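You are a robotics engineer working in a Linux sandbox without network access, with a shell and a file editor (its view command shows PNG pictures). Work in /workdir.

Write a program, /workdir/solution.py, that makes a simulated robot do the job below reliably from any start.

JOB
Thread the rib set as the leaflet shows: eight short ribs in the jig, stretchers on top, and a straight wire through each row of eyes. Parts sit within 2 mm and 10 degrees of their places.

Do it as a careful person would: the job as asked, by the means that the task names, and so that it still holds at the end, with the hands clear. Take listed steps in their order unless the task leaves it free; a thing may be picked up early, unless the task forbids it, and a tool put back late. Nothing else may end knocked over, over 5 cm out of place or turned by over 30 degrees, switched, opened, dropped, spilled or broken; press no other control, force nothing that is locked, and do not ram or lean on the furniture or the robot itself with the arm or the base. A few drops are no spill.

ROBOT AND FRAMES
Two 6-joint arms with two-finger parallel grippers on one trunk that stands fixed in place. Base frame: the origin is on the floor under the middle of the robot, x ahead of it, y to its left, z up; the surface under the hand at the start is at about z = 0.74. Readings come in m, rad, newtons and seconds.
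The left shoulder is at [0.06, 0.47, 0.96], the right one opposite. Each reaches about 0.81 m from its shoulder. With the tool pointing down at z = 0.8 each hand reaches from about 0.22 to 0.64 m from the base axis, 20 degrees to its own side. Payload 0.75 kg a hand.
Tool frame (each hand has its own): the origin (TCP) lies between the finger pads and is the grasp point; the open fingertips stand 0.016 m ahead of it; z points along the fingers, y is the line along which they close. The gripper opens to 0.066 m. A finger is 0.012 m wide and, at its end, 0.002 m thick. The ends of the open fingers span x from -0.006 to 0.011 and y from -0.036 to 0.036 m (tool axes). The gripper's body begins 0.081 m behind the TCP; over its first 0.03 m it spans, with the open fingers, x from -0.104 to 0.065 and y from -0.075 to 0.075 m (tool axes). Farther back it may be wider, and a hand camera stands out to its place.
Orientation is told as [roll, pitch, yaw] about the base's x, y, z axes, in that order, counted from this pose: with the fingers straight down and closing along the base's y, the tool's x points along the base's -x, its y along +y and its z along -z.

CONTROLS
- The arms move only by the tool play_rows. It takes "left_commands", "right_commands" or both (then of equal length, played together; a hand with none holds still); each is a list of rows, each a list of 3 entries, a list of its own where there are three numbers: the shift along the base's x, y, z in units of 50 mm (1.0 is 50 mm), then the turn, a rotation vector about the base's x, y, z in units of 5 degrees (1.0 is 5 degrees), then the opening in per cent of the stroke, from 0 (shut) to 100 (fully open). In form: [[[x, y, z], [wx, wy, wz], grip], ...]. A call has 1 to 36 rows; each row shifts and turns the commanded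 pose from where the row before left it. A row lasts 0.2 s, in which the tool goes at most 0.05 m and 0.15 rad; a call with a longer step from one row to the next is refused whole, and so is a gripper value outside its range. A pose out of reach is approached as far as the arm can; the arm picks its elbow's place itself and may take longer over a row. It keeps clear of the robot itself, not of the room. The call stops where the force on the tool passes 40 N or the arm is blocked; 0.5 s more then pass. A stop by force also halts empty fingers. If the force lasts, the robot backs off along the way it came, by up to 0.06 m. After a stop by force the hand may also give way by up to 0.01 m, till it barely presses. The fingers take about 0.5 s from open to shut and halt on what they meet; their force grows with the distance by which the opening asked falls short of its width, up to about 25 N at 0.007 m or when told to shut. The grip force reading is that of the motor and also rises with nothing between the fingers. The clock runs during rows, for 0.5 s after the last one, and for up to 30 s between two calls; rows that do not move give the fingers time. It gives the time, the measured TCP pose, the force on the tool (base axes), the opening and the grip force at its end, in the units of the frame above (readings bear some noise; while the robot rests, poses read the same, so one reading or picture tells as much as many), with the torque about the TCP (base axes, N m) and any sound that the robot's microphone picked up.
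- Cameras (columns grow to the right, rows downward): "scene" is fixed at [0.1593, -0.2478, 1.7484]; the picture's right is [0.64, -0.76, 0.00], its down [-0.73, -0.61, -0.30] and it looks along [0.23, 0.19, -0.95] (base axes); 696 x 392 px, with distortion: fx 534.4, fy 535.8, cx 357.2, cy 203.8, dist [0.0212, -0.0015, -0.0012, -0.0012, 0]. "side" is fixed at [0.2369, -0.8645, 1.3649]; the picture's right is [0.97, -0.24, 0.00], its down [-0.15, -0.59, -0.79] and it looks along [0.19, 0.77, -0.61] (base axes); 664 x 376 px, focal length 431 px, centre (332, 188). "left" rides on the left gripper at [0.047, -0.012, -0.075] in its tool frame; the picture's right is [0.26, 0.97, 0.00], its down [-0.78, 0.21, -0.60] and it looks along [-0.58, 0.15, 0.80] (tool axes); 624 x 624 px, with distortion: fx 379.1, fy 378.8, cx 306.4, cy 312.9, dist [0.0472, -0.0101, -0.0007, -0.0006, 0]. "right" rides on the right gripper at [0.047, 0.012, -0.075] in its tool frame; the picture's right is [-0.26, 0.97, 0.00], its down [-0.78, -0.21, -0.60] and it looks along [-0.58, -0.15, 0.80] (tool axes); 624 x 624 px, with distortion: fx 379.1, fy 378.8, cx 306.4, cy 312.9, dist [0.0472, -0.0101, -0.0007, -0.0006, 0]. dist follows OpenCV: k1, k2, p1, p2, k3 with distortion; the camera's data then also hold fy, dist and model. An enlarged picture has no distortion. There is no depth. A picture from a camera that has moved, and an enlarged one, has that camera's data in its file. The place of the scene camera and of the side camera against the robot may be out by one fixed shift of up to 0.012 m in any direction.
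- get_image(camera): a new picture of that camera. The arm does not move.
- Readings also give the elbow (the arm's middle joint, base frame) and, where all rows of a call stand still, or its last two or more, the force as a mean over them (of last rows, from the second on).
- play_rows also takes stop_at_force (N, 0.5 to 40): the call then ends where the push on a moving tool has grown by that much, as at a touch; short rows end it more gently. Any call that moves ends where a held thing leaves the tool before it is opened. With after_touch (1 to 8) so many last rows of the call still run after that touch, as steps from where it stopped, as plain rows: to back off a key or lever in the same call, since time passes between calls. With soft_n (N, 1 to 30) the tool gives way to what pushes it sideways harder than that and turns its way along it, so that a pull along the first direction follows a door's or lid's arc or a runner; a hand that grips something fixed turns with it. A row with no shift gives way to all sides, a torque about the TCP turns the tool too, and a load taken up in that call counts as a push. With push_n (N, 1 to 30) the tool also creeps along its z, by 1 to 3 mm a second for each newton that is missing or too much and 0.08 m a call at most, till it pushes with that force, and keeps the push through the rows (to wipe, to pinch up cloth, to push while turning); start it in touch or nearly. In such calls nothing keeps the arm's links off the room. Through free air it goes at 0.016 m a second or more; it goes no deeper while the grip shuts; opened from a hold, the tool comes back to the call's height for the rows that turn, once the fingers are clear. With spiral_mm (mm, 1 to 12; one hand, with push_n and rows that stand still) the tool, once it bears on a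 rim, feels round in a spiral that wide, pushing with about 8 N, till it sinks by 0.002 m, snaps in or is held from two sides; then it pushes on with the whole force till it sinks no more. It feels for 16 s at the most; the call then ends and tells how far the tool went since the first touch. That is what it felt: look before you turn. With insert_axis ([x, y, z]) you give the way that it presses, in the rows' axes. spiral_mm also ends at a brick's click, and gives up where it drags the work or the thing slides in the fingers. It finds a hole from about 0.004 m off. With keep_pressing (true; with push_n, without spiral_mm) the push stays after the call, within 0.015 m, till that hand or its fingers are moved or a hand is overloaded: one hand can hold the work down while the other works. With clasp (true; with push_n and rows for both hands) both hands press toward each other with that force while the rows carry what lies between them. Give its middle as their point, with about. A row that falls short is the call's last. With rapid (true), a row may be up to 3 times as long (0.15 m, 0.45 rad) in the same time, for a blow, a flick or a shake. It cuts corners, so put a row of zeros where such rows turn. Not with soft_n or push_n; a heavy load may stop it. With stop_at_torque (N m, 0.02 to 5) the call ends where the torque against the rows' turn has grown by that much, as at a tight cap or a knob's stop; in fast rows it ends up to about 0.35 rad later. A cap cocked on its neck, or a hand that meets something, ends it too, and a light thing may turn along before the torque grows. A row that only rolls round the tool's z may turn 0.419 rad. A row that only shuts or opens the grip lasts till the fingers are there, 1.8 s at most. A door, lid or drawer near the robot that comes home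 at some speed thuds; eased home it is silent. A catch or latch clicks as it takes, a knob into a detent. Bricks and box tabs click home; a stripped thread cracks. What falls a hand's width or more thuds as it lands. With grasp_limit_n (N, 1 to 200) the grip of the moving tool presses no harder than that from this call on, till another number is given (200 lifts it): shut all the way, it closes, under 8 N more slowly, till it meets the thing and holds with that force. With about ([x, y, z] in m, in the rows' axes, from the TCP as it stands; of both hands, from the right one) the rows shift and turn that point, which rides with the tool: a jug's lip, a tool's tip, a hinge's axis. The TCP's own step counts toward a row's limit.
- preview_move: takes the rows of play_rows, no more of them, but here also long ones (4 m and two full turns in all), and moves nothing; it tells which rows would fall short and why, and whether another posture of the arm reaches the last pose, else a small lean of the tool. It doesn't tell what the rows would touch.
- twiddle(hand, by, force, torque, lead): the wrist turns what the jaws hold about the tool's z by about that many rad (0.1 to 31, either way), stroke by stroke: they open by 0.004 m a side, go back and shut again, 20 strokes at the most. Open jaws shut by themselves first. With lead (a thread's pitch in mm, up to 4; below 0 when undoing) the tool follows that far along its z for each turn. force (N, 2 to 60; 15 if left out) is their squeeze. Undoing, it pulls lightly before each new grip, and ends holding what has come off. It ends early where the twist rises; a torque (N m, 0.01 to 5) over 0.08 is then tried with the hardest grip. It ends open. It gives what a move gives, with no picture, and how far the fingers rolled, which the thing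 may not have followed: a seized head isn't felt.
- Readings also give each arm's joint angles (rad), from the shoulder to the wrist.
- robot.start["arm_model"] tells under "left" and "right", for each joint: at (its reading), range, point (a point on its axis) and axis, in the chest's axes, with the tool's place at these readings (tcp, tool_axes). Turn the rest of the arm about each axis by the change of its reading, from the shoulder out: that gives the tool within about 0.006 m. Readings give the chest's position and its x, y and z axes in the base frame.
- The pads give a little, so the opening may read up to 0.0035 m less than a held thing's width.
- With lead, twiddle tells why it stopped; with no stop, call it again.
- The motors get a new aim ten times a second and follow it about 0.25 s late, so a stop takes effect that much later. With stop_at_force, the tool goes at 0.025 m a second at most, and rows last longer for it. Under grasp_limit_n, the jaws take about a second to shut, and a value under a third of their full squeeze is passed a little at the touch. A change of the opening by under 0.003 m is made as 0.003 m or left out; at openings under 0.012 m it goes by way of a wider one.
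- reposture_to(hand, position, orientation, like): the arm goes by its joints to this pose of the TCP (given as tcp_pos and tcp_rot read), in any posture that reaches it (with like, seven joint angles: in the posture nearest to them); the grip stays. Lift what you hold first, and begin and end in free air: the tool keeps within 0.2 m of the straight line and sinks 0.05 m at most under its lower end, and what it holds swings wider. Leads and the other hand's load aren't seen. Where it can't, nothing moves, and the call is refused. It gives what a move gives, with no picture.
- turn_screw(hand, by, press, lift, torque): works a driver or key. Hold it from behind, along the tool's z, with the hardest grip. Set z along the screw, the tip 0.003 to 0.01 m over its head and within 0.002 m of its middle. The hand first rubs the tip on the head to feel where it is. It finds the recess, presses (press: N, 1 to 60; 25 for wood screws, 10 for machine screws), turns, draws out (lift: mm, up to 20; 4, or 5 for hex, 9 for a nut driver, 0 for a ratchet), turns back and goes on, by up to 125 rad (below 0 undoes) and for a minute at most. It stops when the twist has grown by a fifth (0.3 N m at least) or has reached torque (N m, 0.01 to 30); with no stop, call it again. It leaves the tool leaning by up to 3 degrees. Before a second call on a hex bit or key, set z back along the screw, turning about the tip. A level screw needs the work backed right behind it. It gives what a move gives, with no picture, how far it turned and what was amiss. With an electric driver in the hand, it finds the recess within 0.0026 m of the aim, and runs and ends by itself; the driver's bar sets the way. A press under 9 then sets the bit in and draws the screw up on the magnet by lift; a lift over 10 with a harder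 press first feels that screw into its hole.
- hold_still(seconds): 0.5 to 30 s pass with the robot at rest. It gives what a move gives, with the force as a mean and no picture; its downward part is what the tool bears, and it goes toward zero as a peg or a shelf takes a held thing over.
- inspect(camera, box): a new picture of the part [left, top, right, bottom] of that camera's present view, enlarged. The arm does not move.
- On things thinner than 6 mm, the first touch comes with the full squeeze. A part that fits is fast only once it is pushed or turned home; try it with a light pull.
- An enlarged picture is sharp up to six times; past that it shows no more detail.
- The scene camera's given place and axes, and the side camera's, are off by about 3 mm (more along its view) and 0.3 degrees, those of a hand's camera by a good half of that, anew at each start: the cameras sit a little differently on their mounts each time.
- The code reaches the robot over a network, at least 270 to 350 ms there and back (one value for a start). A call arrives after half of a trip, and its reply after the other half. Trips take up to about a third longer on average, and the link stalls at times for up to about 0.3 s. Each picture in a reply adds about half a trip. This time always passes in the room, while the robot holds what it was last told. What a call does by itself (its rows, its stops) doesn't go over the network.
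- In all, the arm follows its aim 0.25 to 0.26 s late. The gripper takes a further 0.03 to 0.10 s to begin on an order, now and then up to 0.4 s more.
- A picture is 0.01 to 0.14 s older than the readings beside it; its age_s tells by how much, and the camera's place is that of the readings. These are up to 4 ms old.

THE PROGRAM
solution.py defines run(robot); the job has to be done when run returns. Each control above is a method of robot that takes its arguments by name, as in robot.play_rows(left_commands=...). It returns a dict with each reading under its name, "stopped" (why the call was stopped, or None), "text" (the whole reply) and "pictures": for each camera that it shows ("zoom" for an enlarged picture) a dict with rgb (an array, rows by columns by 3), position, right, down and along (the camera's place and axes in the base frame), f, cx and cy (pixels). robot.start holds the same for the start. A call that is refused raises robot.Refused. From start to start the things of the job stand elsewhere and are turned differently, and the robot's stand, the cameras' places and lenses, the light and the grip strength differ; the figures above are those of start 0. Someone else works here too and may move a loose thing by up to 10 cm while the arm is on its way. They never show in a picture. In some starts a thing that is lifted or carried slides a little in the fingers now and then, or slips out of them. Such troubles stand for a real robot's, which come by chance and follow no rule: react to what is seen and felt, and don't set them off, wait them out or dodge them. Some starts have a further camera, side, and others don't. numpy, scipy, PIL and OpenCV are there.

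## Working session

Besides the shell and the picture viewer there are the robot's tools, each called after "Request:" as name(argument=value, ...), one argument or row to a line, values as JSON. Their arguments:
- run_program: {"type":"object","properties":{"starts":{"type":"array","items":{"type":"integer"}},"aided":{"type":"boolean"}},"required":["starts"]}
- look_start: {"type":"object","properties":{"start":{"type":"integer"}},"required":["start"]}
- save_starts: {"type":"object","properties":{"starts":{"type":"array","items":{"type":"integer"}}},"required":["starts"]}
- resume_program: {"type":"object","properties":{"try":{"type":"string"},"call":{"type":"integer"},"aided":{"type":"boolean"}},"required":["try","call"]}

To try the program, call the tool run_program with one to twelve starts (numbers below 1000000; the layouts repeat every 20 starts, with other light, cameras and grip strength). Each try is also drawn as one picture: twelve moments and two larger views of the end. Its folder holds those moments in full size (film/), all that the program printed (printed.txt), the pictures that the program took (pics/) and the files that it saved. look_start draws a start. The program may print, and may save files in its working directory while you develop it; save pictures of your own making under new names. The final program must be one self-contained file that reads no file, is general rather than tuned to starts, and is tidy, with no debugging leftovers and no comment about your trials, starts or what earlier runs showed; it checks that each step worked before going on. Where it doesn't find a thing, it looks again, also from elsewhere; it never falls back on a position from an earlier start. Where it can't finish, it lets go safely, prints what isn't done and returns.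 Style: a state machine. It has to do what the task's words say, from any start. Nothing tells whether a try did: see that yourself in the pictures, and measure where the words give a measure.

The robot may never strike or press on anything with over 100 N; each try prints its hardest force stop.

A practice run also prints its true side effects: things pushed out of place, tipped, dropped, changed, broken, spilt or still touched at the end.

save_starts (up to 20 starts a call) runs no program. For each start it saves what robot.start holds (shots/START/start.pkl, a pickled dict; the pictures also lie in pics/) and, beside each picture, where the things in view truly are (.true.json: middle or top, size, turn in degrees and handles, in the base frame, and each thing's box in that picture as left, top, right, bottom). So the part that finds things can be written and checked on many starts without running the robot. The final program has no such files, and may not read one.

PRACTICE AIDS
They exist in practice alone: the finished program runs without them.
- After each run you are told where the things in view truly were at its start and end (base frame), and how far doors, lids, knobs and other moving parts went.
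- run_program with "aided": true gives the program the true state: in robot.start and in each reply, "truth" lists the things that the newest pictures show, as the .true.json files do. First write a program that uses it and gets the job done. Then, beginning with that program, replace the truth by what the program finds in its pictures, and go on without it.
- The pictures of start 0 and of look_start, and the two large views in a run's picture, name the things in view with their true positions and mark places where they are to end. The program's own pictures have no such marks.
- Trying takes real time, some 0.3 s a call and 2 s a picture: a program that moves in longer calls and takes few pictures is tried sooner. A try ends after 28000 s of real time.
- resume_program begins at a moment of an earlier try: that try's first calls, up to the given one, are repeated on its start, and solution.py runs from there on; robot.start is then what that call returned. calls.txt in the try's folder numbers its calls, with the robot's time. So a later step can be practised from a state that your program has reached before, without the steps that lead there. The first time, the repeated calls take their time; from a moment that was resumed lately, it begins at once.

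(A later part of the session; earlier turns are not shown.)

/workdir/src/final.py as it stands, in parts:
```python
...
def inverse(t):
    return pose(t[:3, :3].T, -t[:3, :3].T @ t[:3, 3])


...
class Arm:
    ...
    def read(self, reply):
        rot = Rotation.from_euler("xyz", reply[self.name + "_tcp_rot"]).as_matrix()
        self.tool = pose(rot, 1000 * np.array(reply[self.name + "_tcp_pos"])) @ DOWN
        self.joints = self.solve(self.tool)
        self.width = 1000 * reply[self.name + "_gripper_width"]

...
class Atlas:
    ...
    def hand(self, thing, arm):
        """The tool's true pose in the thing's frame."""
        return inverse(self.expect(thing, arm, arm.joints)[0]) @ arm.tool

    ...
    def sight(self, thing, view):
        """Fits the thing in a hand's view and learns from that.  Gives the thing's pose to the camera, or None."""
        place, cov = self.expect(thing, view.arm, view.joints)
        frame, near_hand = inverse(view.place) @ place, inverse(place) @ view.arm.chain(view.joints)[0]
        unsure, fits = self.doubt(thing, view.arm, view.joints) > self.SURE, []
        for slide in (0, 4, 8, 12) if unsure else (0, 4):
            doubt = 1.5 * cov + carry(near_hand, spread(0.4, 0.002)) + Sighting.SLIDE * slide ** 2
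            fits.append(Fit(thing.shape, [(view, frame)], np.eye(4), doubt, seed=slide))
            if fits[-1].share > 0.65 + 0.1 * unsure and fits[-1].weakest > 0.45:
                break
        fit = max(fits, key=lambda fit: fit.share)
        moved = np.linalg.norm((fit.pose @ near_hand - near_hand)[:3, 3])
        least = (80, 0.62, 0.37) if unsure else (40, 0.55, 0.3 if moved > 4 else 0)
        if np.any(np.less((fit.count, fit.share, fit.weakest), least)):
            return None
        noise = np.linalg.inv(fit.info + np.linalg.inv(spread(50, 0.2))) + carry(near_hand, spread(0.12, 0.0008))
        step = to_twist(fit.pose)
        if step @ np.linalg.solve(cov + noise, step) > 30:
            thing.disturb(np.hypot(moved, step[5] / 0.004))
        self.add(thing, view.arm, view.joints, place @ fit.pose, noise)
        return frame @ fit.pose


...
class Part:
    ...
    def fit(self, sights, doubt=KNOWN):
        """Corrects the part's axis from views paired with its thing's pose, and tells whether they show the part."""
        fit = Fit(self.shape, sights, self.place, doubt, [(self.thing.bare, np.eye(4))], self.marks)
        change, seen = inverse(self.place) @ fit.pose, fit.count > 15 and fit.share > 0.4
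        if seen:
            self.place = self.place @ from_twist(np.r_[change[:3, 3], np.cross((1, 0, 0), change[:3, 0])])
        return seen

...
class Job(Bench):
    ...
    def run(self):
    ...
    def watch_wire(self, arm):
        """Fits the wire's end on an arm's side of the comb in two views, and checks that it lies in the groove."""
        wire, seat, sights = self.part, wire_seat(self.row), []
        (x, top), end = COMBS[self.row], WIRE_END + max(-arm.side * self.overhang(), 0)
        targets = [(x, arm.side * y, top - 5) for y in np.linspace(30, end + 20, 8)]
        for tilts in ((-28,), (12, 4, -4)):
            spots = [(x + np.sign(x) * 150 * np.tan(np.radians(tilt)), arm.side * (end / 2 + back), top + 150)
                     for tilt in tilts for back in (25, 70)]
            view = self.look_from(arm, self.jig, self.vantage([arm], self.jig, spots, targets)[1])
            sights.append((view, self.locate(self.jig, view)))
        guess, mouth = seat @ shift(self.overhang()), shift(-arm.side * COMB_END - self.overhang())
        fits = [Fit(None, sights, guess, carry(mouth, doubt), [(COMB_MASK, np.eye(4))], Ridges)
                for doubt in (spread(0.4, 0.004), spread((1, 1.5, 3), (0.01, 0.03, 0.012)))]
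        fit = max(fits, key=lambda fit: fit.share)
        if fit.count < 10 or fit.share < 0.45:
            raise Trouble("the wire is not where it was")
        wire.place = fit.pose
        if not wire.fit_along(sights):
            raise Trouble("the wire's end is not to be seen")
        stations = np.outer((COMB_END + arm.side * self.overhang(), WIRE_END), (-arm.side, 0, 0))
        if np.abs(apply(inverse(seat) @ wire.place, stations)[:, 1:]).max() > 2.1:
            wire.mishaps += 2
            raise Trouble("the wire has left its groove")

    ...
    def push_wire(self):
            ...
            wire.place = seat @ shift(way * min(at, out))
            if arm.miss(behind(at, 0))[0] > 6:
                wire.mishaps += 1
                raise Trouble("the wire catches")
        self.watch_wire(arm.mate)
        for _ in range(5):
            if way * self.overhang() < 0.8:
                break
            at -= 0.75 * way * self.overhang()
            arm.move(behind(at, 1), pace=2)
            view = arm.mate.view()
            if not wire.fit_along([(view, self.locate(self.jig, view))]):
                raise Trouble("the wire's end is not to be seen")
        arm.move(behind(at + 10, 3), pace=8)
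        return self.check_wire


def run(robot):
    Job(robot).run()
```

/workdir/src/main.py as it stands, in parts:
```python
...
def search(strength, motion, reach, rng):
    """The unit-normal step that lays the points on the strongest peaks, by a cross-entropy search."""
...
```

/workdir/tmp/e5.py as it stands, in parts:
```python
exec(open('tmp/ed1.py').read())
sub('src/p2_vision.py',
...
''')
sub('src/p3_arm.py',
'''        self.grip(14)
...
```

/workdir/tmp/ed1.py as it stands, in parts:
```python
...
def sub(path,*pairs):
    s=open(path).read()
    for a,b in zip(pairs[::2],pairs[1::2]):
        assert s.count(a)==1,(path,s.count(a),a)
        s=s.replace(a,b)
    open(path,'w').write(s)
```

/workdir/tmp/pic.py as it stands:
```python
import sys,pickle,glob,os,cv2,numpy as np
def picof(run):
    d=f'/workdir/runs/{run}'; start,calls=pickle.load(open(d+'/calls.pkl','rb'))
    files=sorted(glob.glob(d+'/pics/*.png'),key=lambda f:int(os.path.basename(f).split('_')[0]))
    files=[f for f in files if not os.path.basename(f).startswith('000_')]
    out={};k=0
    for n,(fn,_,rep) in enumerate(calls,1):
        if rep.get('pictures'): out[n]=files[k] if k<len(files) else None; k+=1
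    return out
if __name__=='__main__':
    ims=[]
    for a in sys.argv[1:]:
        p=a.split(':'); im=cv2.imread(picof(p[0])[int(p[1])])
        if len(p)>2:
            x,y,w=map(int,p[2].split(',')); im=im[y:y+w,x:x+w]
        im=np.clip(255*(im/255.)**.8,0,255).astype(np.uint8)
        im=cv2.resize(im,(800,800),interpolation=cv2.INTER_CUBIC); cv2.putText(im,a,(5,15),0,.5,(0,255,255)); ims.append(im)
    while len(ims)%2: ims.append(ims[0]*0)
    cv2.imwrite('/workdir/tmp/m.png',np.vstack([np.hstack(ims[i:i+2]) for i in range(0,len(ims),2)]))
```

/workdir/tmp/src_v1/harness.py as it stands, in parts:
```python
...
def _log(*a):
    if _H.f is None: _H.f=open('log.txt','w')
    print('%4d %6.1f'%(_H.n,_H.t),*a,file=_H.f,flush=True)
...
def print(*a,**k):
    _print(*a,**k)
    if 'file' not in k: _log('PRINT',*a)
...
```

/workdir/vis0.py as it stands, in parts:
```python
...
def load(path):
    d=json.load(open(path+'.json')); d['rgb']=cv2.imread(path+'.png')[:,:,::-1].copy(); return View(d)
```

```bash
cd /workdir && python3 - <<'E'
exec(open('tmp/ed1.py').read())
sub('src/p3_arm.py','''else (40, 0.55, 0.3 if moved > 4 else 0)''','''else (25, 0.55, 0.3 if moved > 4 else 0)''')
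sub('src/p6_job.py','''        if fit.count < 10 or fit.share < 0.45:''','''        if fit.count < 8 or fit.share < 0.45:''',
'''            at -= 0.75 * way * self.overhang()
''','''            at = (inverse(line_up) @ self.atlas.hand(self.jig, arm) @ inverse(pusher))[0, 3]
            at -= 0.85 * way * self.overhang()
''')
E
sed -n '/def push_wire/,/^def run/p' src/p6_job.py
cat > tmp/exp8.py <<'E'

class Exp(Job):
    """Pushes each wire back and forth to gather figures on the last steps."""
    bias=0
    def overhang(s): return super().overhang()+s.bias
    def push_wire(s):
        s.bias=2.5 if s.pushes==0 and s.row==0 and s.force else 0
        if s.bias: _log('FORCED OVERSHOOT')
        try: return super().push_wire()
        finally: s.bias=0
def _main(robot):
    j=Exp(robot); j.force=int(robot.start['left_tcp_pos'][0]*1e4)%2==0; j.run()
E
./build.sh tmp/exp8.py; awk 'length>120' src/final.py
```

```text
    def push_wire(self):
        """Pushes the wire to its place with the back of a finger, while the other hand watches it come out."""
        wire, seat = self.part, wire_seat(self.row)
        arm = self.right if self.overhang() > 0 else self.left
        way, out = -arm.side, abs(self.overhang())
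        self.pushes += 1
        if self.pushes % 5 == 0:
            raise Trouble("the wire will not stay in the middle")
        line_up = seat @ turn("z", 90 - 90 * way)
        pusher = max((Wire.pusher(lean, side) for lean in (0, -10, 10, -20, 20, -30, 30, -35, 35) for side in (1, -1)),
                     key=lambda pusher: self.ease(arm, self.jig, line_up @ pusher, line_up @ shift(out + 12) @ pusher))

        def behind(mm, rise):
            return self.atlas.goal(self.jig, arm, line_up @ shift(mm, 0, rise) @ pusher)

        self.visit(arm, self.jig, line_up @ shift(out + 12, 0, 20) @ pusher, 0)
        arm.move(behind(out + 12, -1), behind(out + 7, -1), pace=8)
        arm.settle(behind(out + 7, -1))
        for at in np.linspace(out, 4, int(out // 18) + 2)[1:] if out > 5 else [out + 1]:
            arm.move(behind(at, 1 - 2 * at / max(out, 5)), pace=5)
            wire.place = seat @ shift(way * min(at, out))
            if arm.miss(behind(at, 0))[0] > 6:
                wire.mishaps += 1
                raise Trouble("the wire catches")
        self.watch_wire(arm.mate)
        for _ in range(5):
            if way * self.overhang() < 0.8:
                break
            at = (inverse(line_up) @ self.atlas.hand(self.jig, arm) @ inverse(pusher))[0, 3]
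            at -= 0.85 * way * self.overhang()
            arm.move(behind(at, 1), pace=2)
            view = arm.mate.view()
            if not wire.fit_along([(view, self.locate(self.jig, view))]):
                raise Trouble("the wire's end is not to be seen")
        arm.move(behind(at + 10, 3), pace=8)
        return self.check_wire


def run(robot):
```

Request:
run_program(
  starts=[1012,86,42,23,24,25,29,30],
  aided=true,
)

```text
start 1012: the program ran to its end; ended at 1031 s after 395 calls; force stops 0; side effects: none; picture: runs/029_start1012/film.png
truly, at the start (base frame, m): threading jig middle [0.41, -0.115, 0.756], turned -90.0 degrees; short black rib middle [0.411, 0.232, 0.764], turned -88.0 degrees; short black rib middle [0.411, 0.208, 0.764], turned -88.0 degrees; short black rib middle [0.419, 0.184, 0.764], turned 92.0 degrees; short black rib middle [0.413, 0.16, 0.764], turned -88.0 degrees; short black rib middle [0.413, 0.136, 0.764], turned -88.0 degrees; short black rib middle [0.421, 0.112, 0.764], turned 92.0 degrees; short black rib middle [0.415, 0.088, 0.764], turned -88.0 degrees; short black rib middle [0.416, 0.064, 0.764], turned -88.0 degrees; straight wire middle [0.455, -0.405, 0.759], turned -126.0 degrees; straight wire middle [0.426, -0.384, 0.759], turned -126.0 degrees; long rib holder middle [0.417, 0.148, 0.754], turned -88.0 degrees; wire holder middle [0.441, -0.394, 0.75], turned -126.0 degrees; red cloth middle [0.743, 0.295, 0.761], its own corners [[0.692, 0.401, 0.755], [0.747, 0.332, 0.741], [0.676, 0.147, 0.741], [0.78, 0.347, 0.741]], 27% lying open
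truly, at the end (base frame, m): threading jig middle [0.41, -0.115, 0.756], turned -90.0 degrees; short black rib middle [0.407, -0.148, 0.765], turned -90.0 degrees; short black rib middle [0.407, -0.17, 0.765], turned -90.0 degrees; short black rib middle [0.407, -0.082, 0.765], turned -90.0 degrees; short black rib middle [0.407, -0.038, 0.765], turned -90.0 degrees; short black rib middle [0.407, -0.104, 0.765], turned -90.0 degrees; short black rib middle [0.407, -0.192, 0.765], turned -90.0 degrees; short black rib middle [0.407, -0.06, 0.765], turned -90.0 degrees; short black rib middle [0.407, -0.126, 0.765], turned -90.0 degrees; straight wire middle [0.295, -0.115, 0.767], turned 90.0 degrees; straight wire middle [0.545, -0.114, 0.762], turned 90.0 degrees; wire holder middle [0.441, -0.394, 0.75], turned -126.0 degrees; long rib holder middle [0.416, 0.147, 0.754], turned -88.0 degrees
calls 395 time 1030.8 real 1089

start 86: the program ran to its end; ended at 1023 s after 397 calls; force stops 0; side effects: none; picture: runs/029_start86/film.png
truly, at the start (base frame, m): threading jig middle [0.46, -0.115, 0.756], turned -90.0 degrees; short black rib middle [0.457, 0.229, 0.764], turned -90.0 degrees; short black rib middle [0.457, 0.205, 0.764], turned -90.0 degrees; short black rib middle [0.463, 0.181, 0.764], turned 90.0 degrees; short black rib middle [0.457, 0.157, 0.764], turned -90.0 degrees; short black rib middle [0.457, 0.133, 0.764], turned -90.0 degrees; short black rib middle [0.463, 0.109, 0.764], turned 90.0 degrees; short black rib middle [0.457, 0.085, 0.764], turned -90.0 degrees; short black rib middle [0.457, 0.061, 0.764], turned -90.0 degrees; straight wire middle [0.457, -0.378, 0.759], turned -92.0 degrees;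 straight wire middle [0.421, -0.376, 0.759], turned -92.0 degrees; long rib holder middle [0.46, 0.145, 0.754], turned -90.0 degrees; wire holder middle [0.439, -0.377, 0.75], turned -92.0 degrees; rib set leaflet middle [0.78, -0.097, 0.873], turned -92.0 degrees
truly, at the end (base frame, m): threading jig middle [0.46, -0.115, 0.756], turned -90.0 degrees; short black rib middle [0.457, -0.082, 0.765], turned -90.0 degrees; short black rib middle [0.457, -0.104, 0.765], turned -90.0 degrees; short black rib middle [0.457, -0.148, 0.765], turned -90.0 degrees; short black rib middle [0.457, -0.126, 0.765], turned -90.0 degrees; short black rib middle [0.457, -0.06, 0.765], turned -90.0 degrees; short black rib middle [0.457, -0.17, 0.765], turned -90.0 degrees; short black rib middle [0.457, -0.038, 0.765], turned -90.0 degrees; short black rib middle [0.457, -0.192, 0.765], turned -90.0 degrees; straight wire middle [0.595, -0.114, 0.762], turned -90.0 degrees; straight wire middle [0.345, -0.114, 0.767], turned -90.0 degrees; wire holder middle [0.438, -0.377, 0.75], turned -92.0 degrees; long rib holder middle [0.46, 0.145, 0.754], turned -90.0 degrees
calls 397 time 1022.6 real 1105

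start 42: the program ran to its end; ended at 995 s after 382 calls; force stops 0; side effects: none; picture: runs/029_start42/film.png
truly, at the start (base frame, m): threading jig middle [0.51, 0.035, 0.756], turned -90.0 degrees; short black rib middle [0.506, 0.379, 0.764], turned -90.0 degrees; short black rib middle [0.506, 0.355, 0.764], turned -90.0 degrees; short black rib middle [0.513, 0.331, 0.764], turned 90.0 degrees; short black rib middle [0.506, 0.307, 0.764], turned -90.0 degrees; short black rib middle [0.506, 0.283, 0.764], turned -90.0 degrees; short black rib middle [0.513, 0.259, 0.764], turned 90.0 degrees; short black rib middle [0.507, 0.235, 0.764], turned -90.0 degrees; short black rib middle [0.507, 0.211, 0.764], turned -90.0 degrees; straight wire middle [0.566, -0.255, 0.759], turned -72.0 degrees; straight wire middle [0.532, -0.267, 0.759], turned -72.0 degrees; long rib holder middle [0.51, 0.295, 0.754], turned -90.0 degrees; wire holder middle [0.549, -0.261, 0.75], turned -72.0 degrees
truly, at the end (base frame, m): threading jig middle [0.51, 0.035, 0.756], turned -90.0 degrees; short black rib middle [0.507, 0.09, 0.765], turned -90.0 degrees; short black rib middle [0.507, 0.068, 0.765], turned -90.0 degrees; short black rib middle [0.506, 0.112, 0.765], turned -90.0 degrees; short black rib middle [0.507, 0.046, 0.765], turned -90.0 degrees; short black rib middle [0.507, -0.042, 0.765], turned -90.0 degrees; short black rib middle [0.506, -0.02, 0.765], turned -90.0 degrees; short black rib middle [0.507, 0.024, 0.765], turned -90.0 degrees; short black rib middle [0.506, 0.002, 0.765], turned -90.0 degrees; straight wire middle [0.645, 0.036, 0.762], turned -90.0 degrees; straight wire middle [0.395, 0.036, 0.767],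 turned -90.0 degrees; long rib holder middle [0.51, 0.295, 0.754], turned -90.0 degrees; wire holder middle [0.549, -0.261, 0.75], turned -72.0 degrees
calls 382 time 994.7 real 995

start 23: the program ran to its end; ended at 843 s after 316 calls; force stops 0; side effects: none; picture: runs/029_start23/film.png
truly, at the start (base frame, m): threading jig middle [0.41, 0.035, 0.756], turned -90.0 degrees; short black rib middle [0.406, 0.379, 0.764], turned -90.0 degrees; short black rib middle [0.406, 0.355, 0.764], turned -90.0 degrees; short black rib middle [0.413, 0.331, 0.764], turned 90.0 degrees; short black rib middle [0.406, 0.307, 0.764], turned -90.0 degrees; short black rib middle [0.406, 0.283, 0.764], turned -90.0 degrees; short black rib middle [0.413, 0.259, 0.764], turned 90.0 degrees; short black rib middle [0.407, 0.235, 0.764], turned -90.0 degrees; short black rib middle [0.407, 0.211, 0.764], turned -90.0 degrees; straight wire middle [0.423, -0.251, 0.759], turned -113.0 degrees; straight wire middle [0.39, -0.237, 0.759], turned -113.0 degrees; long rib holder middle [0.41, 0.295, 0.754], turned -90.0 degrees; wire holder middle [0.407, -0.244, 0.75], turned -113.0 degrees; rib set leaflet middle [0.714, 0.034, 0.873], turned -82.0 degrees; red cloth middle [0.743, 0.445, 0.761], its own corners [[0.692, 0.551, 0.755], [0.747, 0.482, 0.741], [0.676, 0.297, 0.741], [0.78, 0.497, 0.741]], 27% lying open
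truly, at the end (base frame, m): threading jig middle [0.41, 0.035, 0.756], turned -90.0 degrees; short black rib middle [0.406, 0.068, 0.765], turned -90.0 degrees; short black rib middle [0.407, 0.09, 0.765], turned -90.0 degrees; short black rib middle [0.407, 0.025, 0.765], turned -90.0 degrees; short black rib middle [0.407, 0.112, 0.765], turned -90.0 degrees; short black rib middle [0.407, 0.002, 0.765], turned -90.0 degrees; short black rib middle [0.406, 0.046, 0.765], turned -90.0 degrees; short black rib middle [0.407, -0.02, 0.765], turned -90.0 degrees; short black rib middle [0.407, -0.042, 0.765], turned -90.0 degrees; straight wire middle [0.295, 0.036, 0.767], turned 90.0 degrees; straight wire middle [0.545, 0.035, 0.762], turned 90.0 degrees; long rib holder middle [0.41, 0.295, 0.754], turned -90.0 degrees; wire holder middle [0.408, -0.244, 0.75], turned -113.0 degrees; peg board middle [0.5, -0.805, 0.759], turned -90.0 degrees
calls 316 time 842.4 real 852

start 24: the program ran to its end; ended at 1474 s after 562 calls; force stops 0; side effects: none; picture: runs/029_start24/film.png
truly, at the start (base frame, m): threading jig middle [0.41, -0.065, 0.756], turned -90.0 degrees; short black rib middle [0.407, 0.279, 0.764], turned -90.0 degrees; short black rib middle [0.407, 0.255, 0.764], turned -90.0 degrees; short black rib middle [0.413, 0.231, 0.764], turned 90.0 degrees; short black rib middle [0.407, 0.207, 0.764], turned -90.0 degrees; short black rib middle [0.407, 0.183, 0.764], turned -90.0 degrees; short black rib middle [0.413, 0.159, 0.764], turned 90.0 degrees; short black rib middle [0.407, 0.135, 0.764], turned -90.0 degrees; short black rib middle [0.407, 0.111, 0.764], turned -90.0 degrees; straight wire middle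 [0.425, -0.336, 0.759], turned -96.0 degrees; straight wire middle [0.389, -0.332, 0.759], turned -96.0 degrees; long rib holder middle [0.41, 0.195, 0.754], turned -90.0 degrees; wire holder middle [0.407, -0.334, 0.75], turned -96.0 degrees; rib set leaflet middle [0.717, -0.17, 0.873], turned -91.0 degrees
truly, at the end (base frame, m): threading jig middle [0.41, -0.065, 0.756], turned -90.0 degrees; short black rib middle [0.406, -0.076, 0.765], turned -90.0 degrees; short black rib middle [0.407, -0.098, 0.765], turned -90.0 degrees; short black rib middle [0.407, -0.12, 0.765], turned -90.0 degrees; short black rib middle [0.407, 0.012, 0.765], turned -90.0 degrees; short black rib middle [0.407, -0.142, 0.765], turned -90.0 degrees; short black rib middle [0.407, -0.01, 0.765], turned -90.0 degrees; short black rib middle [0.406, -0.032, 0.765], turned -90.0 degrees; short black rib middle [0.406, -0.054, 0.765], turned -90.0 degrees; straight wire middle [0.545, -0.066, 0.762], turned -90.0 degrees; straight wire middle [0.408, -0.34, 0.758], turned -104.0 degrees; wire holder middle [0.429, -0.344, 0.75], turned -102.0 degrees; long rib holder middle [0.41, 0.196, 0.754], turned -90.0 degrees
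Setback: the holder comes along with the wire.
Setback: the right arm has stopped: the wire has slipped out.
Setback: the holder comes along with the wire.
Setback: the right arm has stopped: the wire has slipped out.
Setback: the holder comes along with the wire.
Setback: the holder comes along with the wire.
Setback: the holder comes along with the wire.
Setback: the holder comes along with the wire.
Setback: the right arm has stopped: the wire has slipped out.
Setback: the holder comes along with the wire.
Not done: the wire through the stretcher eyes.
calls 562 time 1473.5 real 1412

start 25: the program ran to its end; ended at 983 s after 360 calls; force stops 0; side effects: none; picture: runs/029_start25/film.png
truly, at the start (base frame, m): threading jig middle [0.46, 0.035, 0.756], turned -90.0 degrees; short black rib middle [0.455, 0.377, 0.764], turned -88.0 degrees; short black rib middle [0.456, 0.353, 0.764], turned -88.0 degrees; short black rib middle [0.463, 0.33, 0.764], turned 92.0 degrees; short black rib middle [0.457, 0.305, 0.764], turned -88.0 degrees; short black rib middle [0.458, 0.281, 0.764], turned -88.0 degrees; short black rib middle [0.465, 0.258, 0.764], turned 92.0 degrees; short black rib middle [0.459, 0.233, 0.764], turned -88.0 degrees; short black rib middle [0.46, 0.209, 0.764], turned -88.0 degrees; straight wire middle [0.466, -0.232, 0.759], turned -76.0 degrees; straight wire middle [0.431, -0.241, 0.759], turned -76.0 degrees; long rib holder middle [0.461, 0.293, 0.754], turned -88.0 degrees; wire holder middle [0.448, -0.236, 0.75], turned -76.0 degrees; red cloth middle [0.793, 0.445, 0.761], its own corners [[0.742, 0.551, 0.755], [0.797, 0.482, 0.741], [0.726, 0.297, 0.741], [0.83, 0.497, 0.741]], 27% lying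 open
truly, at the end (base frame, m): threading jig middle [0.46, 0.035, 0.756], turned -90.0 degrees; short black rib middle [0.457, 0.068, 0.765], turned -90.0 degrees; short black rib middle [0.457, 0.047, 0.765], turned -90.0 degrees; short black rib middle [0.456, 0.113, 0.765], turned -90.0 degrees; short black rib middle [0.457, 0.025, 0.765], turned -90.0 degrees; short black rib middle [0.457, 0.09, 0.765], turned -90.0 degrees; short black rib middle [0.456, -0.042, 0.765], turned -90.0 degrees; short black rib middle [0.456, 0.002, 0.765], turned -90.0 degrees; short black rib middle [0.456, -0.02, 0.765], turned -90.0 degrees; straight wire middle [0.595, 0.035, 0.762], turned -90.0 degrees; straight wire middle [0.345, 0.035, 0.767], turned -90.0 degrees; long rib holder middle [0.461, 0.293, 0.754], turned -88.0 degrees; wire holder middle [0.45, -0.236, 0.75], turned -77.0 degrees; red rosette middle [0.485, -0.775, 0.76], turned -90.0 degrees
Setback: a rib seems to have left its slot.
calls 360 time 982.6 real 1018

start 29: the program ran to its end; ended at 868 s after 335 calls; force stops 0; side effects: none; picture: runs/029_start29/film.png
truly, at the start (base frame, m): threading jig middle [0.41, -0.015, 0.756], turned -90.0 degrees; short black rib middle [0.407, 0.329, 0.764], turned -90.0 degrees; short black rib middle [0.407, 0.305, 0.764], turned -90.0 degrees; short black rib middle [0.413, 0.281, 0.764], turned 90.0 degrees; short black rib middle [0.407, 0.257, 0.764], turned -90.0 degrees; short black rib middle [0.407, 0.233, 0.764], turned -90.0 degrees; short black rib middle [0.413, 0.209, 0.764], turned 90.0 degrees; short black rib middle [0.407, 0.185, 0.764], turned -90.0 degrees; short black rib middle [0.407, 0.161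, 0.764], turned -90.0 degrees; straight wire middle [0.449, -0.325, 0.759], turned -91.0 degrees; straight wire middle [0.413, -0.324, 0.759], turned -91.0 degrees; long rib holder middle [0.41, 0.245, 0.754], turned -90.0 degrees
truly, at the end (base frame, m): threading jig middle [0.41, -0.015, 0.756], turned -90.0 degrees; short black rib middle [0.407, 0.018, 0.765], turned -90.0 degrees; short black rib middle [0.406, 0.062, 0.765], turned -90.0 degrees; short black rib middle [0.407, -0.092, 0.765], turned -90.0 degrees; short black rib middle [0.406, -0.026, 0.765], turned -90.0 degrees; short black rib middle [0.407, -0.004, 0.765], turned -90.0 degrees; short black rib middle [0.406, 0.04, 0.765], turned -90.0 degrees; short black rib middle [0.407, -0.07, 0.765], turned -90.0 degrees; short black rib middle [0.407, -0.048, 0.765], turned -90.0 degrees; straight wire middle [0.295, -0.015, 0.767], turned 90.0 degrees; straight wire middle [0.545, -0.015, 0.762], turned 90.0 degrees; wire holder middle [0.428, -0.325, 0.75], turned -92.0 degrees; long rib holder middle [0.41, 0.244, 0.754], turned -90.0 degrees; red rosette middle [0.435, -0.825, 0.76], turned -90.0 degrees
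calls 335 time 867.6 real 901

start 30: the program ran to its end; ended at 937 s after 333 calls; force stops 0; side effects: none; picture: runs/029_start30/film.png
truly, at the start (base frame, m): threading jig middle [0.46, -0.015, 0.756], turned -90.0 degrees; short black rib middle [0.457, 0.329, 0.764], turned -90.0 degrees; short black rib middle [0.457, 0.305, 0.764], turned -90.0 degrees; short black rib middle [0.463, 0.281, 0.764], turned 90.0 degrees; short black rib middle [0.457, 0.257, 0.764], turned -90.0 degrees; short black rib middle [0.457, 0.233, 0.764], turned -90.0 degrees; short black rib middle [0.463, 0.209, 0.764], turned 90.0 degrees; short black rib middle [0.457, 0.185, 0.764], turned -90.0 degrees; short black rib middle [0.457, 0.161, 0.764], turned -90.0 degrees; straight wire middle [0.487, -0.334, 0.759], turned -111.0 degrees; straight wire middle [0.453, -0.321, 0.759], turned -111.0 degrees; long rib holder middle [0.46, 0.245, 0.754], turned -90.0 degrees; wire holder middle [0.47, -0.328, 0.75], turned -111.0 degrees
truly, at the end (base frame, m): threading jig middle [0.46, -0.015, 0.756], turned -90.0 degrees; short black rib middle [0.457, -0.07, 0.765], turned -90.0 degrees; short black rib middle [0.457, 0.018, 0.765], turned -90.0 degrees; short black rib middle [0.457, 0.062, 0.765], turned -90.0 degrees; short black rib middle [0.457, 0.04, 0.765], turned -90.0 degrees; short black rib middle [0.457, -0.004, 0.765], turned -90.0 degrees; short black rib middle [0.457, -0.092, 0.765], turned -90.0 degrees; short black rib middle [0.457, -0.048, 0.765], turned -90.0 degrees; short black rib middle [0.457, -0.026, 0.765], turned -90.0 degrees; straight wire middle [0.345, -0.015, 0.767], turned 90.0 degrees; straight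 wire middle [0.595, -0.015, 0.762], turned 90.0 degrees; wire holder middle [0.468, -0.327, 0.75], turned -111.0 degrees; long rib holder middle [0.46, 0.245, 0.754], turned -90.0 degrees
calls 333 time 937.1 real 995
```

```bash
cd /workdir && python3 - <<'E'
import re
L=open('runs/029_start24/log.txt').read().split('\n'); idx=[i for i,l in enumerate(L) if 'STATE take_wire' in l]
k=[i for i,l in enumerate(L) if 'PRINT' in l][0]
s=[i for i in range(idx[1],k) if 'w 66' in L[i]][-1]
for l in L[s:k+1]:
    if not re.search('short black|leaflet|jig|rib holder',l): print(l[:150])
E
```

```text
Traceback (most recent call last):
  File "<stdin>", line 4, in <module>
IndexError: list index out of range
```

```bash
cd /workdir && cat tmp/exp5.py; cat tmp/g.py; grep -B14 "PRINT Setback" runs/029_start25/log.txt | grep -E "SEATED|PRINT" | cut -c1-140
```

```text
class Exp(Job):
    def close(s,m):
        a=s.right; a.squeeze=3
        if m==0: a.grip(0)
        if m==1: a.squeeze=1; a.grip(0)
        if m==2: a.grip(2.0); a.grip(0)
        if m==3:
            a.opening=0; a.play([[[0,0,0],[0,0,0],float(g)] for g in np.round(np.linspace(21,0,22),1)])
        if m==4: a.grip(0.66)
        if m==5: a.squeeze=200; a.grip(0)
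        r=_H.calls[-1][2]
        return r['right_gripper_width']*1e3,r['right_finger_force']
    def look(s,wire):
        a,t=s.right,s.wire_rack
        t.disturb(3); v=a.view(); f=s.locate(t,v)
        ok=wire.fit([(v,f)],spread((1,1,0.5),(0.06,0.003,0.015)))
        return inverse(f)@inverse(a.mount),ok
    def run(s):
        _H.overlays=False
        rng=np.random.default_rng(int(abs(s.robot.start['left_tcp_pos'][0])*1e4))
        s.calibrate(); a,t=s.right,s.wire_rack; s.row=0; n=0; dead=[]
        s.make_sure(a,s.jig,wire_seat(0)@Wire.grip(WIRE_END,0))
        for k in range(5):
          try:
            sights=s.overviews(t,[a]); wires=[]
            for y in WIRE_SLOTS:
                w=Wire.find(t,shift(0,y,WIRE_SEAT),sights)
                if w and y not in dead: wires+=[w,Wire(t,w.place@turn('z',180))]
            if not wires: break
            s.plan_wire(wires); w=s.part; grip=Wire.grip(Wire.HOLD,s.lean); slot=18*np.sign(w.place[1,3])
            s.visit(a,t,w.place@grip@shift(z=-55),STROKE); v=a.view(); s.aim_at(w,[(v,s.locate(t,v))]); a.grip(15)
            g=s.atlas.goal(t,a,w.place@grip); a.move(g@shift(z=-14),g,pace=14)
            s.look(w)
            while n<72:
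                n+=1; m=int(rng.integers(6))
                dy,dyaw=rng.normal(0,0.9),rng.normal(0,1.0)
                dy=float(np.clip(dy-0.0,-2.5,2.5))
                g=s.atlas.goal(t,a,w.place@shift(Wire.HOLD,dy)@turn('z',dyaw)@shift(-Wire.HOLD)@grip)
                a.move(g,pace=8); a.settle(g,1.5,0.012)
                h0,ok=s.look(w); tool0=a.tool; rel=inverse(w.place)@h0
                ey=apply(rel,(PAD_MIDDLE,0,FINGER_END-4)); eyaw=np.degrees(np.arctan2(-rel[1,0],-rel[0,0]))
                wd,ff=s.close(m); a.squeeze=200; a.grip(15)
                h1,ok=s.look(w)
                kick=inverse(tool0@inverse(h0))@(a.tool@inverse(h1))
                ends=apply(kick,[(-70,0,0),(70,0,0)])[:,1]
                off=apply(w.place,[(-70,0,0),(70,0,0)])-(0,slot,WIRE_SEAT)
                T=_H.calls[-1][2].get('truth') or []
                low=min([x['foot_top_z'][0] for x in T if x['name']=='straight wire']+[1])*1e3
                _log('CYCLE m',m,'err %.2f %.2f %.2f'%(ey[1],eyaw,ey[2]),'w %.1f ff %.1f'%(wd,ff),'kick %.2f %.2f'%tuple(ends),'off %.2f %.2f'%tuple(off[:,1]),'low %.0f'%low,ok)
                if np.abs(off[:,1]).max()>1.4 or low<757.5:
                    a.squeeze=3; a.grip(0); p=a.tool; a.move(shift(z=10)@p,pace=8)
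                    T=_H.calls[-1][2].get('truth') or []; H=[x for x in T if x['name']=='wire holder']
                    stuck=bool(H and H[0]['tilt']>2)
                    _log('SUSPECT m',m,'stuck',stuck); a.move(p,pace=4); a.squeeze=200; a.grip(15)
                    if stuck: dead.append(slot)
                    break
            a.move(a.tool@shift(z=-40),pace=14); t.disturb(10)
            if n>=72: break
          except Trouble as e:
            _log('TROUBLE',e); a.squeeze=200; a.grip(15); a.move(a.tool@shift(z=-40),pace=14); t.disturb(10)
        s.park(a)
def _main(robot): Exp(robot).run()
import glob,re,sys,numpy as np
R=[]
for d in sorted(sum((glob.glob(f'runs/{r}_start*') for r in sys.argv[1:]),[])):
    L=[l for l in open(d+'/log.txt') if re.search('CYCLE|SUSPECT|TROUBLE',l)]
    for i,l in enumerate(L):
        if 'CYCLE' in l:
            t=l.split(); k=t.index('CYCLE'); v=[float(x) for x in t[k+1:-1] if re.match(r'^-?[\d.]+$',x)]
            nxt=L[i+1] if i+1<len(L) else ''
            R.append(v+['SUSPECT' in nxt,'stuck True' in nxt])
            if 'SUSPECT' in nxt or 'TROUBLE' in nxt: print(d[-8:],' '.join(t[k:]),'=>',' '.join(nxt.split()[2:]))
R=np.array(R,float); np.save('tmp/R.npy',R)
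for m in sorted(set(R[:,0])):
    r=R[R[:,0]==m]; k=np.abs(r[:,6:8]).max(1); e=np.abs(r[:,1])+np.abs(r[:,2])*1.4
    print('m',m,'n',len(r),'suspect',r[:,-2].sum(),'stuck',r[:,-1].sum(),'err %.2f'%e.mean(),'kick mean %.2f max %.2f'%(k.mean(),k.max()),'kick/err %.2f'%(k.sum()/e.sum()),'w',np.percentile(r[:,4],[0,50,100]),'ff',np.percentile(r[:,5],[0,25,50,75,100]))
 291  799.2   SEATED 0 True [ 0.    0.25 -0.06 -0.    1.13  1.41]
 291  799.2   SEATED 1 True [ 0.   -0.03 -0.26 -0.    0.54  1.43]
 291  799.2   SEATED 2 True [ 0.    0.21 -0.28 -0.    1.21  1.34]
 291  799.2   SEATED 3 False [ 0.    0.52 -0.31 -0.01  1.62  1.37]
 291  799.2   SEATED 4 True [ 0.    0.83 -0.33 -0.    1.58  1.36]
 291  799.2   SEATED 5 False [ 0.    0.19 -0.09 -0.01  1.67  1.31]
 291  799.2   SEATED 6 True [ 0.    0.57 -0.   -0.    1.11  1.29]
 291  799.2   SEATED 7 True [ 0.    0.6   0.42 -0.    1.11  1.14]
 291  799.2 PRINT Setback: a rib seems to have left its slot.
```

```bash
cd /workdir && python3 - <<'E'
import re
L=open('runs/029_start24/log.txt').read().split('\n'); idx=[i for i,l in enumerate(L) if 'STATE take_wire' in l]
k=[i for i,l in enumerate(L) if 'PRINT' in l][0]
s=[i for i in range(idx[0],k) if 'w 66' in L[i]][-1]
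for l in L[s:k+1]:
    if not re.search('short black|leaflet|jig|rib holder',l): print(l[:150])
print([ (l.split()[0],' '.join(l.split()[2:5])) for l in L[k:] if re.search('STATE (take_wire|feed_wire)|PRINT',l)])
E
python3 - <<'E'
import numpy as np
R=np.load('/workdir/tmp/R.npy'); np.set_printoptions(precision=2,suppress=True,linewidth=150)
print('m dy dyaw dz w ff kick kick off off low'); print(R[R[:,-1]>0][:,:11])
for a,b in ((0,.4),(.4,.85),(.85,1.5),(1.5,9)):
    r=R[(abs(R[:,2])>=a)&(abs(R[:,2])<b)]; print(a,b,len(r),r[:,-1].sum())
print(np.percentile(R[:,3],[0,10,50,90,100]))
E
```

```text
 239  629.6   rows r 7 w 66.1 ff 0.2 F [-3.5, -1.7, 1.8] 
 239  629.6   travel r at [ 394. -292.  822.] miss [0.25 -0.75 -0.19 |-1.6 4.4 -3.1] q [ 0.62  0.49  1.77 -0.28  1.17 -0.71]
 240  629.6   fit 11 n 175 share 0.96 weak 0.92 [0.18 -0.47 0.54 |-2.0 -2.2 0.0] sd [0.07 0.05 0.16 |2.7 1.7 0.7]
 240  629.6   sight wire holder ok
 240  629.6   fit wire n 145 share 1.00 weak 1.00 [-0.00 -0.10 0.01 |-0.0 0.0 0.1] sd [1.00 0.05 0.50 |60.0 3.0 0.7]
 240  629.6   part wire [-109.85   17.78   17.73  110.15   17.87   17.49] roll 0.0
 241  631.7   rows r 1 w 14.8 ff 0.1 F [-1.4, -0.4, 0.8] 
 242  634.5   rows r 10 w 14.8 ff 0.1 F [0.5, 1.0, 1.6] 
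 242  634.5   move r at [ 392. -311.  770.] miss [0.02 -0.36 1.06 |-1.4 0.6 -1.4] q [ 0.59  0.57  1.84 -0.31  1.01 -0.69]
 243  634.5   fit 11 n 133 share 0.87 weak 0.49 [0.40 -0.34 -0.74 |1.1 1.1 -1.5] sd [0.10 0.04 0.10 |2.7 1.0 1.1]
 243  634.5   sight wire holder ok
 243  634.5   fit wire n 143 share 0.97 weak 0.97 [-0.00 0.01 0.00 |-0.0 -0.0 -0.3] sd [1.00 0.07 0.50 |60.0 3.0 0.6]
 243  634.5   part wire [-109.85   17.82   17.73  110.15   17.84   17.49] roll -0.0
 244  636.8   rows r 1 w 0.3 ff 15.1 F [-1.1, -0.6, 1.5] 
 244  636.8 STATE lift_wire slot 7 [('r', -66, 15)] real 645
 245  638.7     TRUTH straight wire [ 425. -335.  763.] -94.0 [220.   1.   1.]
 245  638.7     TRUTH straight wire [ 388. -332.  772.] -96.0 [220.   1.   1.]
 245  638.7     TRUTH wire holder [ 405. -334.  759.] -94.0 [230.  75.  21.]
 245  638.7   rows r 5 w 0.0 ff 14.5 F [3.2, 1.0, -3.2] 
 245  638.7   move r at [ 391. -312.  783.] miss [-0.10 0.09 0.29 |0.4 -2.0 -1.0] q [ 0.59  0.54  1.84 -0.31  1.04 -0.69]
 246  640.6     TRUTH straight wire [ 443. -337.  762.] -95.0 [220.   1.   1.]
 246  640.6     TRUTH straight wire [ 406. -334.  770.] -96.0 [220.   1.   1.]
 246  640.6     TRUTH wire holder [ 423. -336.  758.] -94.0 [230.  75.  21.]
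 246  640.6   rows r 5 w 0.0 ff 14.4 F [-3.6, -1.8, 0.4] 
 246  640.6   move r at [ 408. -313.  782.] miss [-0.29 0.29 1.40 |0.4 -4.0 -1.0] q [ 0.56  0.57  1.78 -0.31  1.06 -0.73]
 247  640.6   fit 11 n 76 share 0.55 weak 0.00 [0.00 -2.49 4.72 |-1.1 7.0 14.7] sd [1.00 1.03 2.18 |10.0 9.1 4.5]
 247  640.6   fit 11 n 77 share 0.99 weak 0.98 [0.00 2.86 -5.73 |1.5 -1.5 19.9] sd [1.00 0.05 0.31 |10.0 4.0 1.9]
 248  644.1     TRUTH straight wire [ 427. -337.  759.] -95.0 [220.   1.   1.]
 248  644.1     TRUTH straight wire [ 389. -334.  758.] -96.0 [220.   1.   1.]
 248  644.1     TRUTH wire holder [ 409. -336.  750.] -95.0 [230.  75.  21.]
 248  644.1   rows r 10 w 0.3 ff 14.7 F [-1.6, -0.5, 5.3] 
 248  644.1   move r at [ 392. -313.  771.] miss [2.25 -1.19 -1.74 |2.9 0.9 5.6] q [ 0.58  0.57  1.84 -0.32  1.01 -0.68]
 249  645.8   rows r 1 w 14.3 ff 0.0 F [1.1, 0.6, 0.9] 
 250  647.4   rows r 4 w 14.3 ff 0.1 F [1.2, 0.5, -3.1] 
 250  647.4   move r at [ 392. -313.  786.] miss [0.32 0.28 -0.19 |0.0 0.0 0.0] q [ 0.59  0.53  1.84 -0.31  1.04 -0.69]
 250  647.4 PRINT Setback: the holder comes along with the wire.
[('250', 'PRINT Setback: the'), ('257', 'STATE take_wire slot'), ('271', 'STATE feed_wire slot'), ('345', 'STATE take_wire slot'), ('361', 'PRINT Setback: the'), ('368', 'STATE take_wire slot'), ('385', 'PRINT Setback: the'), ('393', 'STATE take_wire slot'), ('412', 'PRINT Setback: the'), ('420', 'STATE take_wire slot'), ('437', 'PRINT Setback: the'), ('444', 'STATE take_wire slot'), ('461', 'PRINT Setback: the'), ('468', 'STATE take_wire slot'), ('488', 'PRINT Setback: the'), ('496', 'STATE take_wire slot'), ('512', 'PRINT Setback: the'), ('520', 'STATE take_wire slot'), ('537', 'PRINT Setback: the'), ('545', 'STATE take_wire slot'), ('561', 'PRINT Setback: the'), ('562',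 'PRINT Not done:')]
m dy dyaw dz w ff kick kick off off low
[[  1.    -0.38  -1.1   -0.32   0.2   14.    -2.15  -2.07   2.96  -0.48 757.  ]
 [  2.     0.36   0.87   0.25   0.    32.9    1.68   1.24  -3.89   0.54 757.  ]
 [  3.     0.01   1.83   0.12   0.    31.6    0.4    2.27  -2.95   0.48 757.  ]
 [  0.    -0.05  -1.69  -0.21   0.3   13.1    0.51  -0.98   2.39  -0.44 757.  ]
 [  0.     0.07  -0.94  -0.55   0.    32.8   -0.92  -0.45   2.5   -0.5  757.  ]
 [  0.     0.62  -1.64  -0.04   0.3   11.5    1.4   -0.92   0.58  -0.58 757.  ]
 [  2.     0.26   1.91  -0.08   0.    23.8   -0.04   2.02  -2.91   0.42 757.  ]
 [  3.    -0.1    2.19   0.39   0.    33.     0.37   1.83  -4.87  -0.06 757.  ]]
0 0.4 84 0.0
0.4 0.85 77 0.0
0.85 1.5 73 3.0
1.5 9 45 5.0
[-1.45 -0.66 -0.03  0.71  1.49]
```

```bash
cd /workdir && python3 tmp/g.py 024 | tail -6 | cut -c1-220; cut -c1-150 runs/023_start1012/printed.txt | head -24; grep -h -B1 "STATE lift_wire" runs/02[89]*/log.txt | grep rows | awk '{printf "%s/%s ",$7,$9}'
```

```text
m 0.0 n 51 suspect 8.0 stuck 3.0 err 1.99 kick mean 1.80 max 5.28 kick/err 0.91 w [0.  0.3 0.9] ff [ 1.6  9.6 13.2 14.6 32.8]
m 1.0 n 48 suspect 2.0 stuck 1.0 err 1.84 kick mean 1.32 max 4.83 kick/err 0.72 w [0.  0.3 1. ] ff [ 2.4 10.  12.4 14.2 32.8]
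m 2.0 n 43 suspect 3.0 stuck 2.0 err 2.28 kick mean 2.10 max 5.85 kick/err 0.92 w [0.  0.  0.1] ff [23.8  31.6  32.4  32.75 33.3 ]
m 3.0 n 49 suspect 6.0 stuck 2.0 err 2.05 kick mean 2.06 max 4.46 kick/err 1.01 w [0.  0.  1.1] ff [ 1.1 31.5 32.4 32.8 33.7]
m 4.0 n 50 suspect 3.0 stuck 0.0 err 1.82 kick mean 1.52 max 4.52 kick/err 0.83 w [0.  0.3 0.8] ff [ 2.    10.025 13.65  14.275 33.   ]
m 5.0 n 38 suspect 4.0 stuck 0.0 err 1.92 kick mean 1.59 max 4.54 kick/err 0.83 w [0.  0.  0.1] ff [22.    29.725 30.75  32.3   33.6  ]
lim 200 0: w 0.0 ff 24.7 dt 1.3 | 0: w 0.0 ff 24.4 dt 1.0 | 23: w 15.0 ff 0.1 dt 1.2
lim 200 1: w 0.0 ff 25.5 dt 1.3 | 0: w 0.0 ff 25.7 dt 1.0 | 23: w 15.0 ff 0.1 dt 1.3
lim 200 1.5: w 0.0 ff 25.9 dt 1.3 | 0: w 0.0 ff 25.8 dt 1.0 | 23: w 15.0 ff 0.1 dt 1.2
lim 200 2: w 2.1 ff 0.0 dt 1.3 | 0: w 0.0 ff 25.6 dt 1.6 | 23: w 15.0 ff 0.0 dt 1.2
lim 200 2.5: w 2.1 ff 0.2 dt 1.3 | 0: w 0.0 ff 25.8 dt 1.6 | 23: w 15.0 ff 0.0 dt 1.2
lim 200 3: w 2.1 ff 0.1 dt 1.2 | 0: w 0.0 ff 25.4 dt 1.6 | 23: w 15.0 ff 0.1 dt 1.2
lim 200 4: w 2.1 ff 0.1 dt 1.3 | 0: w 0.0 ff 26.0 dt 1.0 | 23: w 15.0 ff 0.1 dt 1.2
lim 200 5: w 3.9 ff 0.2 dt 1.3 | 0: w 0.0 ff 25.2 dt 1.0 | 23: w 15.0 ff 0.2 dt 1.3
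lim 200 7: w 3.9 ff 0.0 dt 1.2 | 0: w 0.0 ff 26.2 dt 1.1 | 23: w 15.0 ff 0.0 dt 1.2
ramp 200 0.0: w 0.0 ff 25.8 dt 6.4
ramp 200 2.0: w 2.7 ff 0.1 dt 5.6
lim 3 0: w 0.0 ff 25.8 dt 1.6 | 0: w 0.0 ff 25.8 dt 1.0 | 23: w 15.0 ff 0.1 dt 1.3
lim 3 1: w 0.0 ff 0.0 dt 1.6 | 0: w 0.0 ff 0.1 dt 1.1 | 23: w 15.0 ff 0.0 dt 1.3
lim 3 1.5: w 0.9 ff 0.0 dt 1.4 | 0: w 0.9 ff 0.0 dt 1.0 | 23: w 15.0 ff 0.0 dt 1.3
lim 3 2: w 0.0 ff 0.0 dt 1.4 | 0: w 0.0 ff 0.1 dt 1.0 | 23: w 15.0 ff 0.1 dt 1.3
lim 3 2.5: w 2.1 ff 0.0 dt 2.0 | 0: w 0.0 ff 25.8 dt 1.0 | 23: w 15.0 ff 0.0 dt 1.2
lim 3 3: w 2.7 ff 0.2 dt 2.0 | 0: w 0.0 ff 26.1 dt 1.6 | 23: w 15.0 ff 0.0 dt 1.3
lim 3 4: w 2.1 ff 0.0 dt 2.1 | 0: w 0.0 ff 25.7 dt 1.1 | 23: w 15.0 ff 0.2 dt 1.2
lim 3 5: w 3.9 ff 0.2 dt 2.0 | 0: w 0.0 ff 19.2 dt 1.0 | 23: w 15.0 ff 0.1 dt 1.5
lim 3 7: w 3.9 ff 0.0 dt 1.7 | 0: w 0.0 ff 18.9 dt 1.1 | 23: w 15.0 ff 0.1 dt 1.3
ramp 3 0.0: w 0.0 ff 25.4 dt 6.1
ramp 3 2.0: w 2.1 ff 0.0 dt 5.4
lim 1 0: w 0.0 ff 6.4 dt 1.7 | 0: w 0.0 ff 6.5 dt 1.0 | 23: w 15.0 ff 0.1 dt 1.3
lim 1 1: w 0.0 ff 6.7 dt 1.7 | 0: w 0.0 ff 6.2 dt 1.0 | 23: w 15.0 ff 0.0 dt 1.3
0.3/8.2 0.0/19.2 0.4/11.3 0.0/32.5 0.2/10.2 0.0/13.4 0.3/8.7 0.3/6.6 0.1/13.7 0.3/13.1 0.0/14.8 0.3/16.5 0.2/14.2 0.0/18.3 0.5/7.9 0.5/8.4 0.3/14.9 0.3/14.2 0.3/10.9 0.6/8.9 0.0/16.7 0.3/18.3 0.4/12.2 0.4/12.8 0.3/15.1 0.3/11.3 0.6/6.2 0.0/27.7 0.3/16.8 0.0/32.9 0.3/15.2 0.3/16.0 0.6/10.4 0.6/10.3 0.3/11.6 0.0/17.9 0.1/13.4 0.1/11.4 0.4/9.4 0.3/9.4 0.4/10.7 0.2/18.7 0.0/31.9 0.0/24.1 0.5/6.3 
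```

```bash
cd /workdir && python3 - <<'E'
import pickle
s,c=pickle.load(open('runs/029_start24/calls.pkl','rb'))
def show(n):
    r=c[n-1][2]; print(n,c[n-1][0][:4],r['right_tcp_pos'],r['right_gripper_width'],[(x['name'][:6],x['centre'],x['yaw'],x.get('tilt'),x['foot_top_z']) for x in r.get('truth') or [] if 'wire' in x['name'] and x['centre'][1]<-.2])
for n in (243,244,245,249,250): show(n)
print(c[243][2]['text'][:600])
E
python3 tmp/pic.py 029_start24:243 029_start24:247 >/dev/null; python3 - <<'E'
import cv2; im=cv2.imread('/workdir/tmp/m.png'); cv2.imwrite('/workdir/tmp/m.png',cv2.resize(im,None,fx=.7,fy=.7,interpolation=cv2.INTER_AREA))
E
```

```text
Traceback (most recent call last):
  File "<stdin>", line 5, in <module>
  File "<stdin>", line 4, in show
KeyError: 'right_tcp_pos'
```

View /workdir/tmp/m.png

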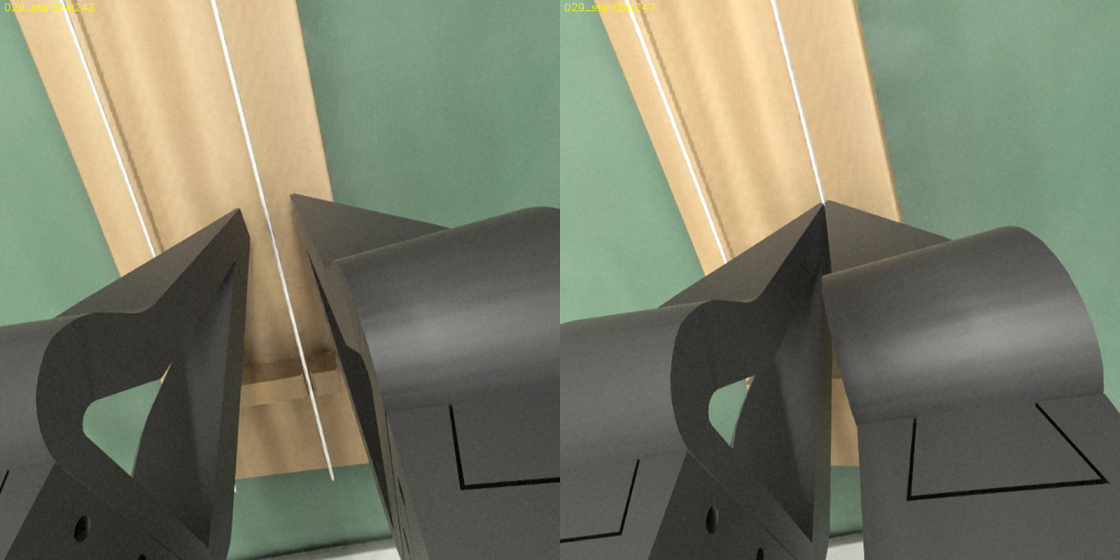

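```bash
cd /workdir && python3 - <<'E'
import pickle
s,c=pickle.load(open('runs/029_start24/calls.pkl','rb'))
def show(n):
    r=c[n-1][2]; print(n,c[n-1][0][:4],r.get('right_tcp_pos'),r.get('right_gripper_width'),[(x['name'][:6],x['centre'],x['yaw'],x.get('tilt'),x['foot_top_z']) for x in r.get('truth') or [] if 'wire' in x['name'] and x['centre'][1]<-.2])
for n in (243,244,245,249): show(n)
E
```

```text
243 get_ None None [('straig', [0.425, -0.336, 0.759], -96.0, 0, [0.758, 0.759]), ('straig', [0.389, -0.332, 0.759], -96.0, 0, [0.758, 0.759]), ('wire h', [0.407, -0.334, 0.75], -96.0, 0, [0.74, 0.761])]
244 play [0.3909, -0.3116, 0.7689] 0.0003 [('straig', [0.425, -0.335, 0.759], -95.0, 3, [0.758, 0.759]), ('straig', [0.388, -0.332, 0.758], -96.0, 21, [0.757, 0.759]), ('wire h', [0.407, -0.334, 0.75], -94.0, 0, [0.74, 0.761])]
245 play [0.3908, -0.3116, 0.7826] 0.0 [('straig', [0.425, -0.335, 0.763], -94.0, 9, [0.762, 0.763]), ('straig', [0.388, -0.332, 0.772], -96.0, 33, [0.771, 0.773]), ('wire h', [0.405, -0.334, 0.759], -94.0, 14, [0.74, 0.779])]
249 play [0.392, -0.3131, 0.771] 0.0143 [('straig', [0.427, -0.337, 0.759], -95.0, 23, [0.758, 0.759]), ('straig', [0.389, -0.334, 0.758], -96.0, 21, [0.757, 0.759]), ('wire h', [0.409, -0.336, 0.75], -95.0, 0, [0.74, 0.761])]
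```

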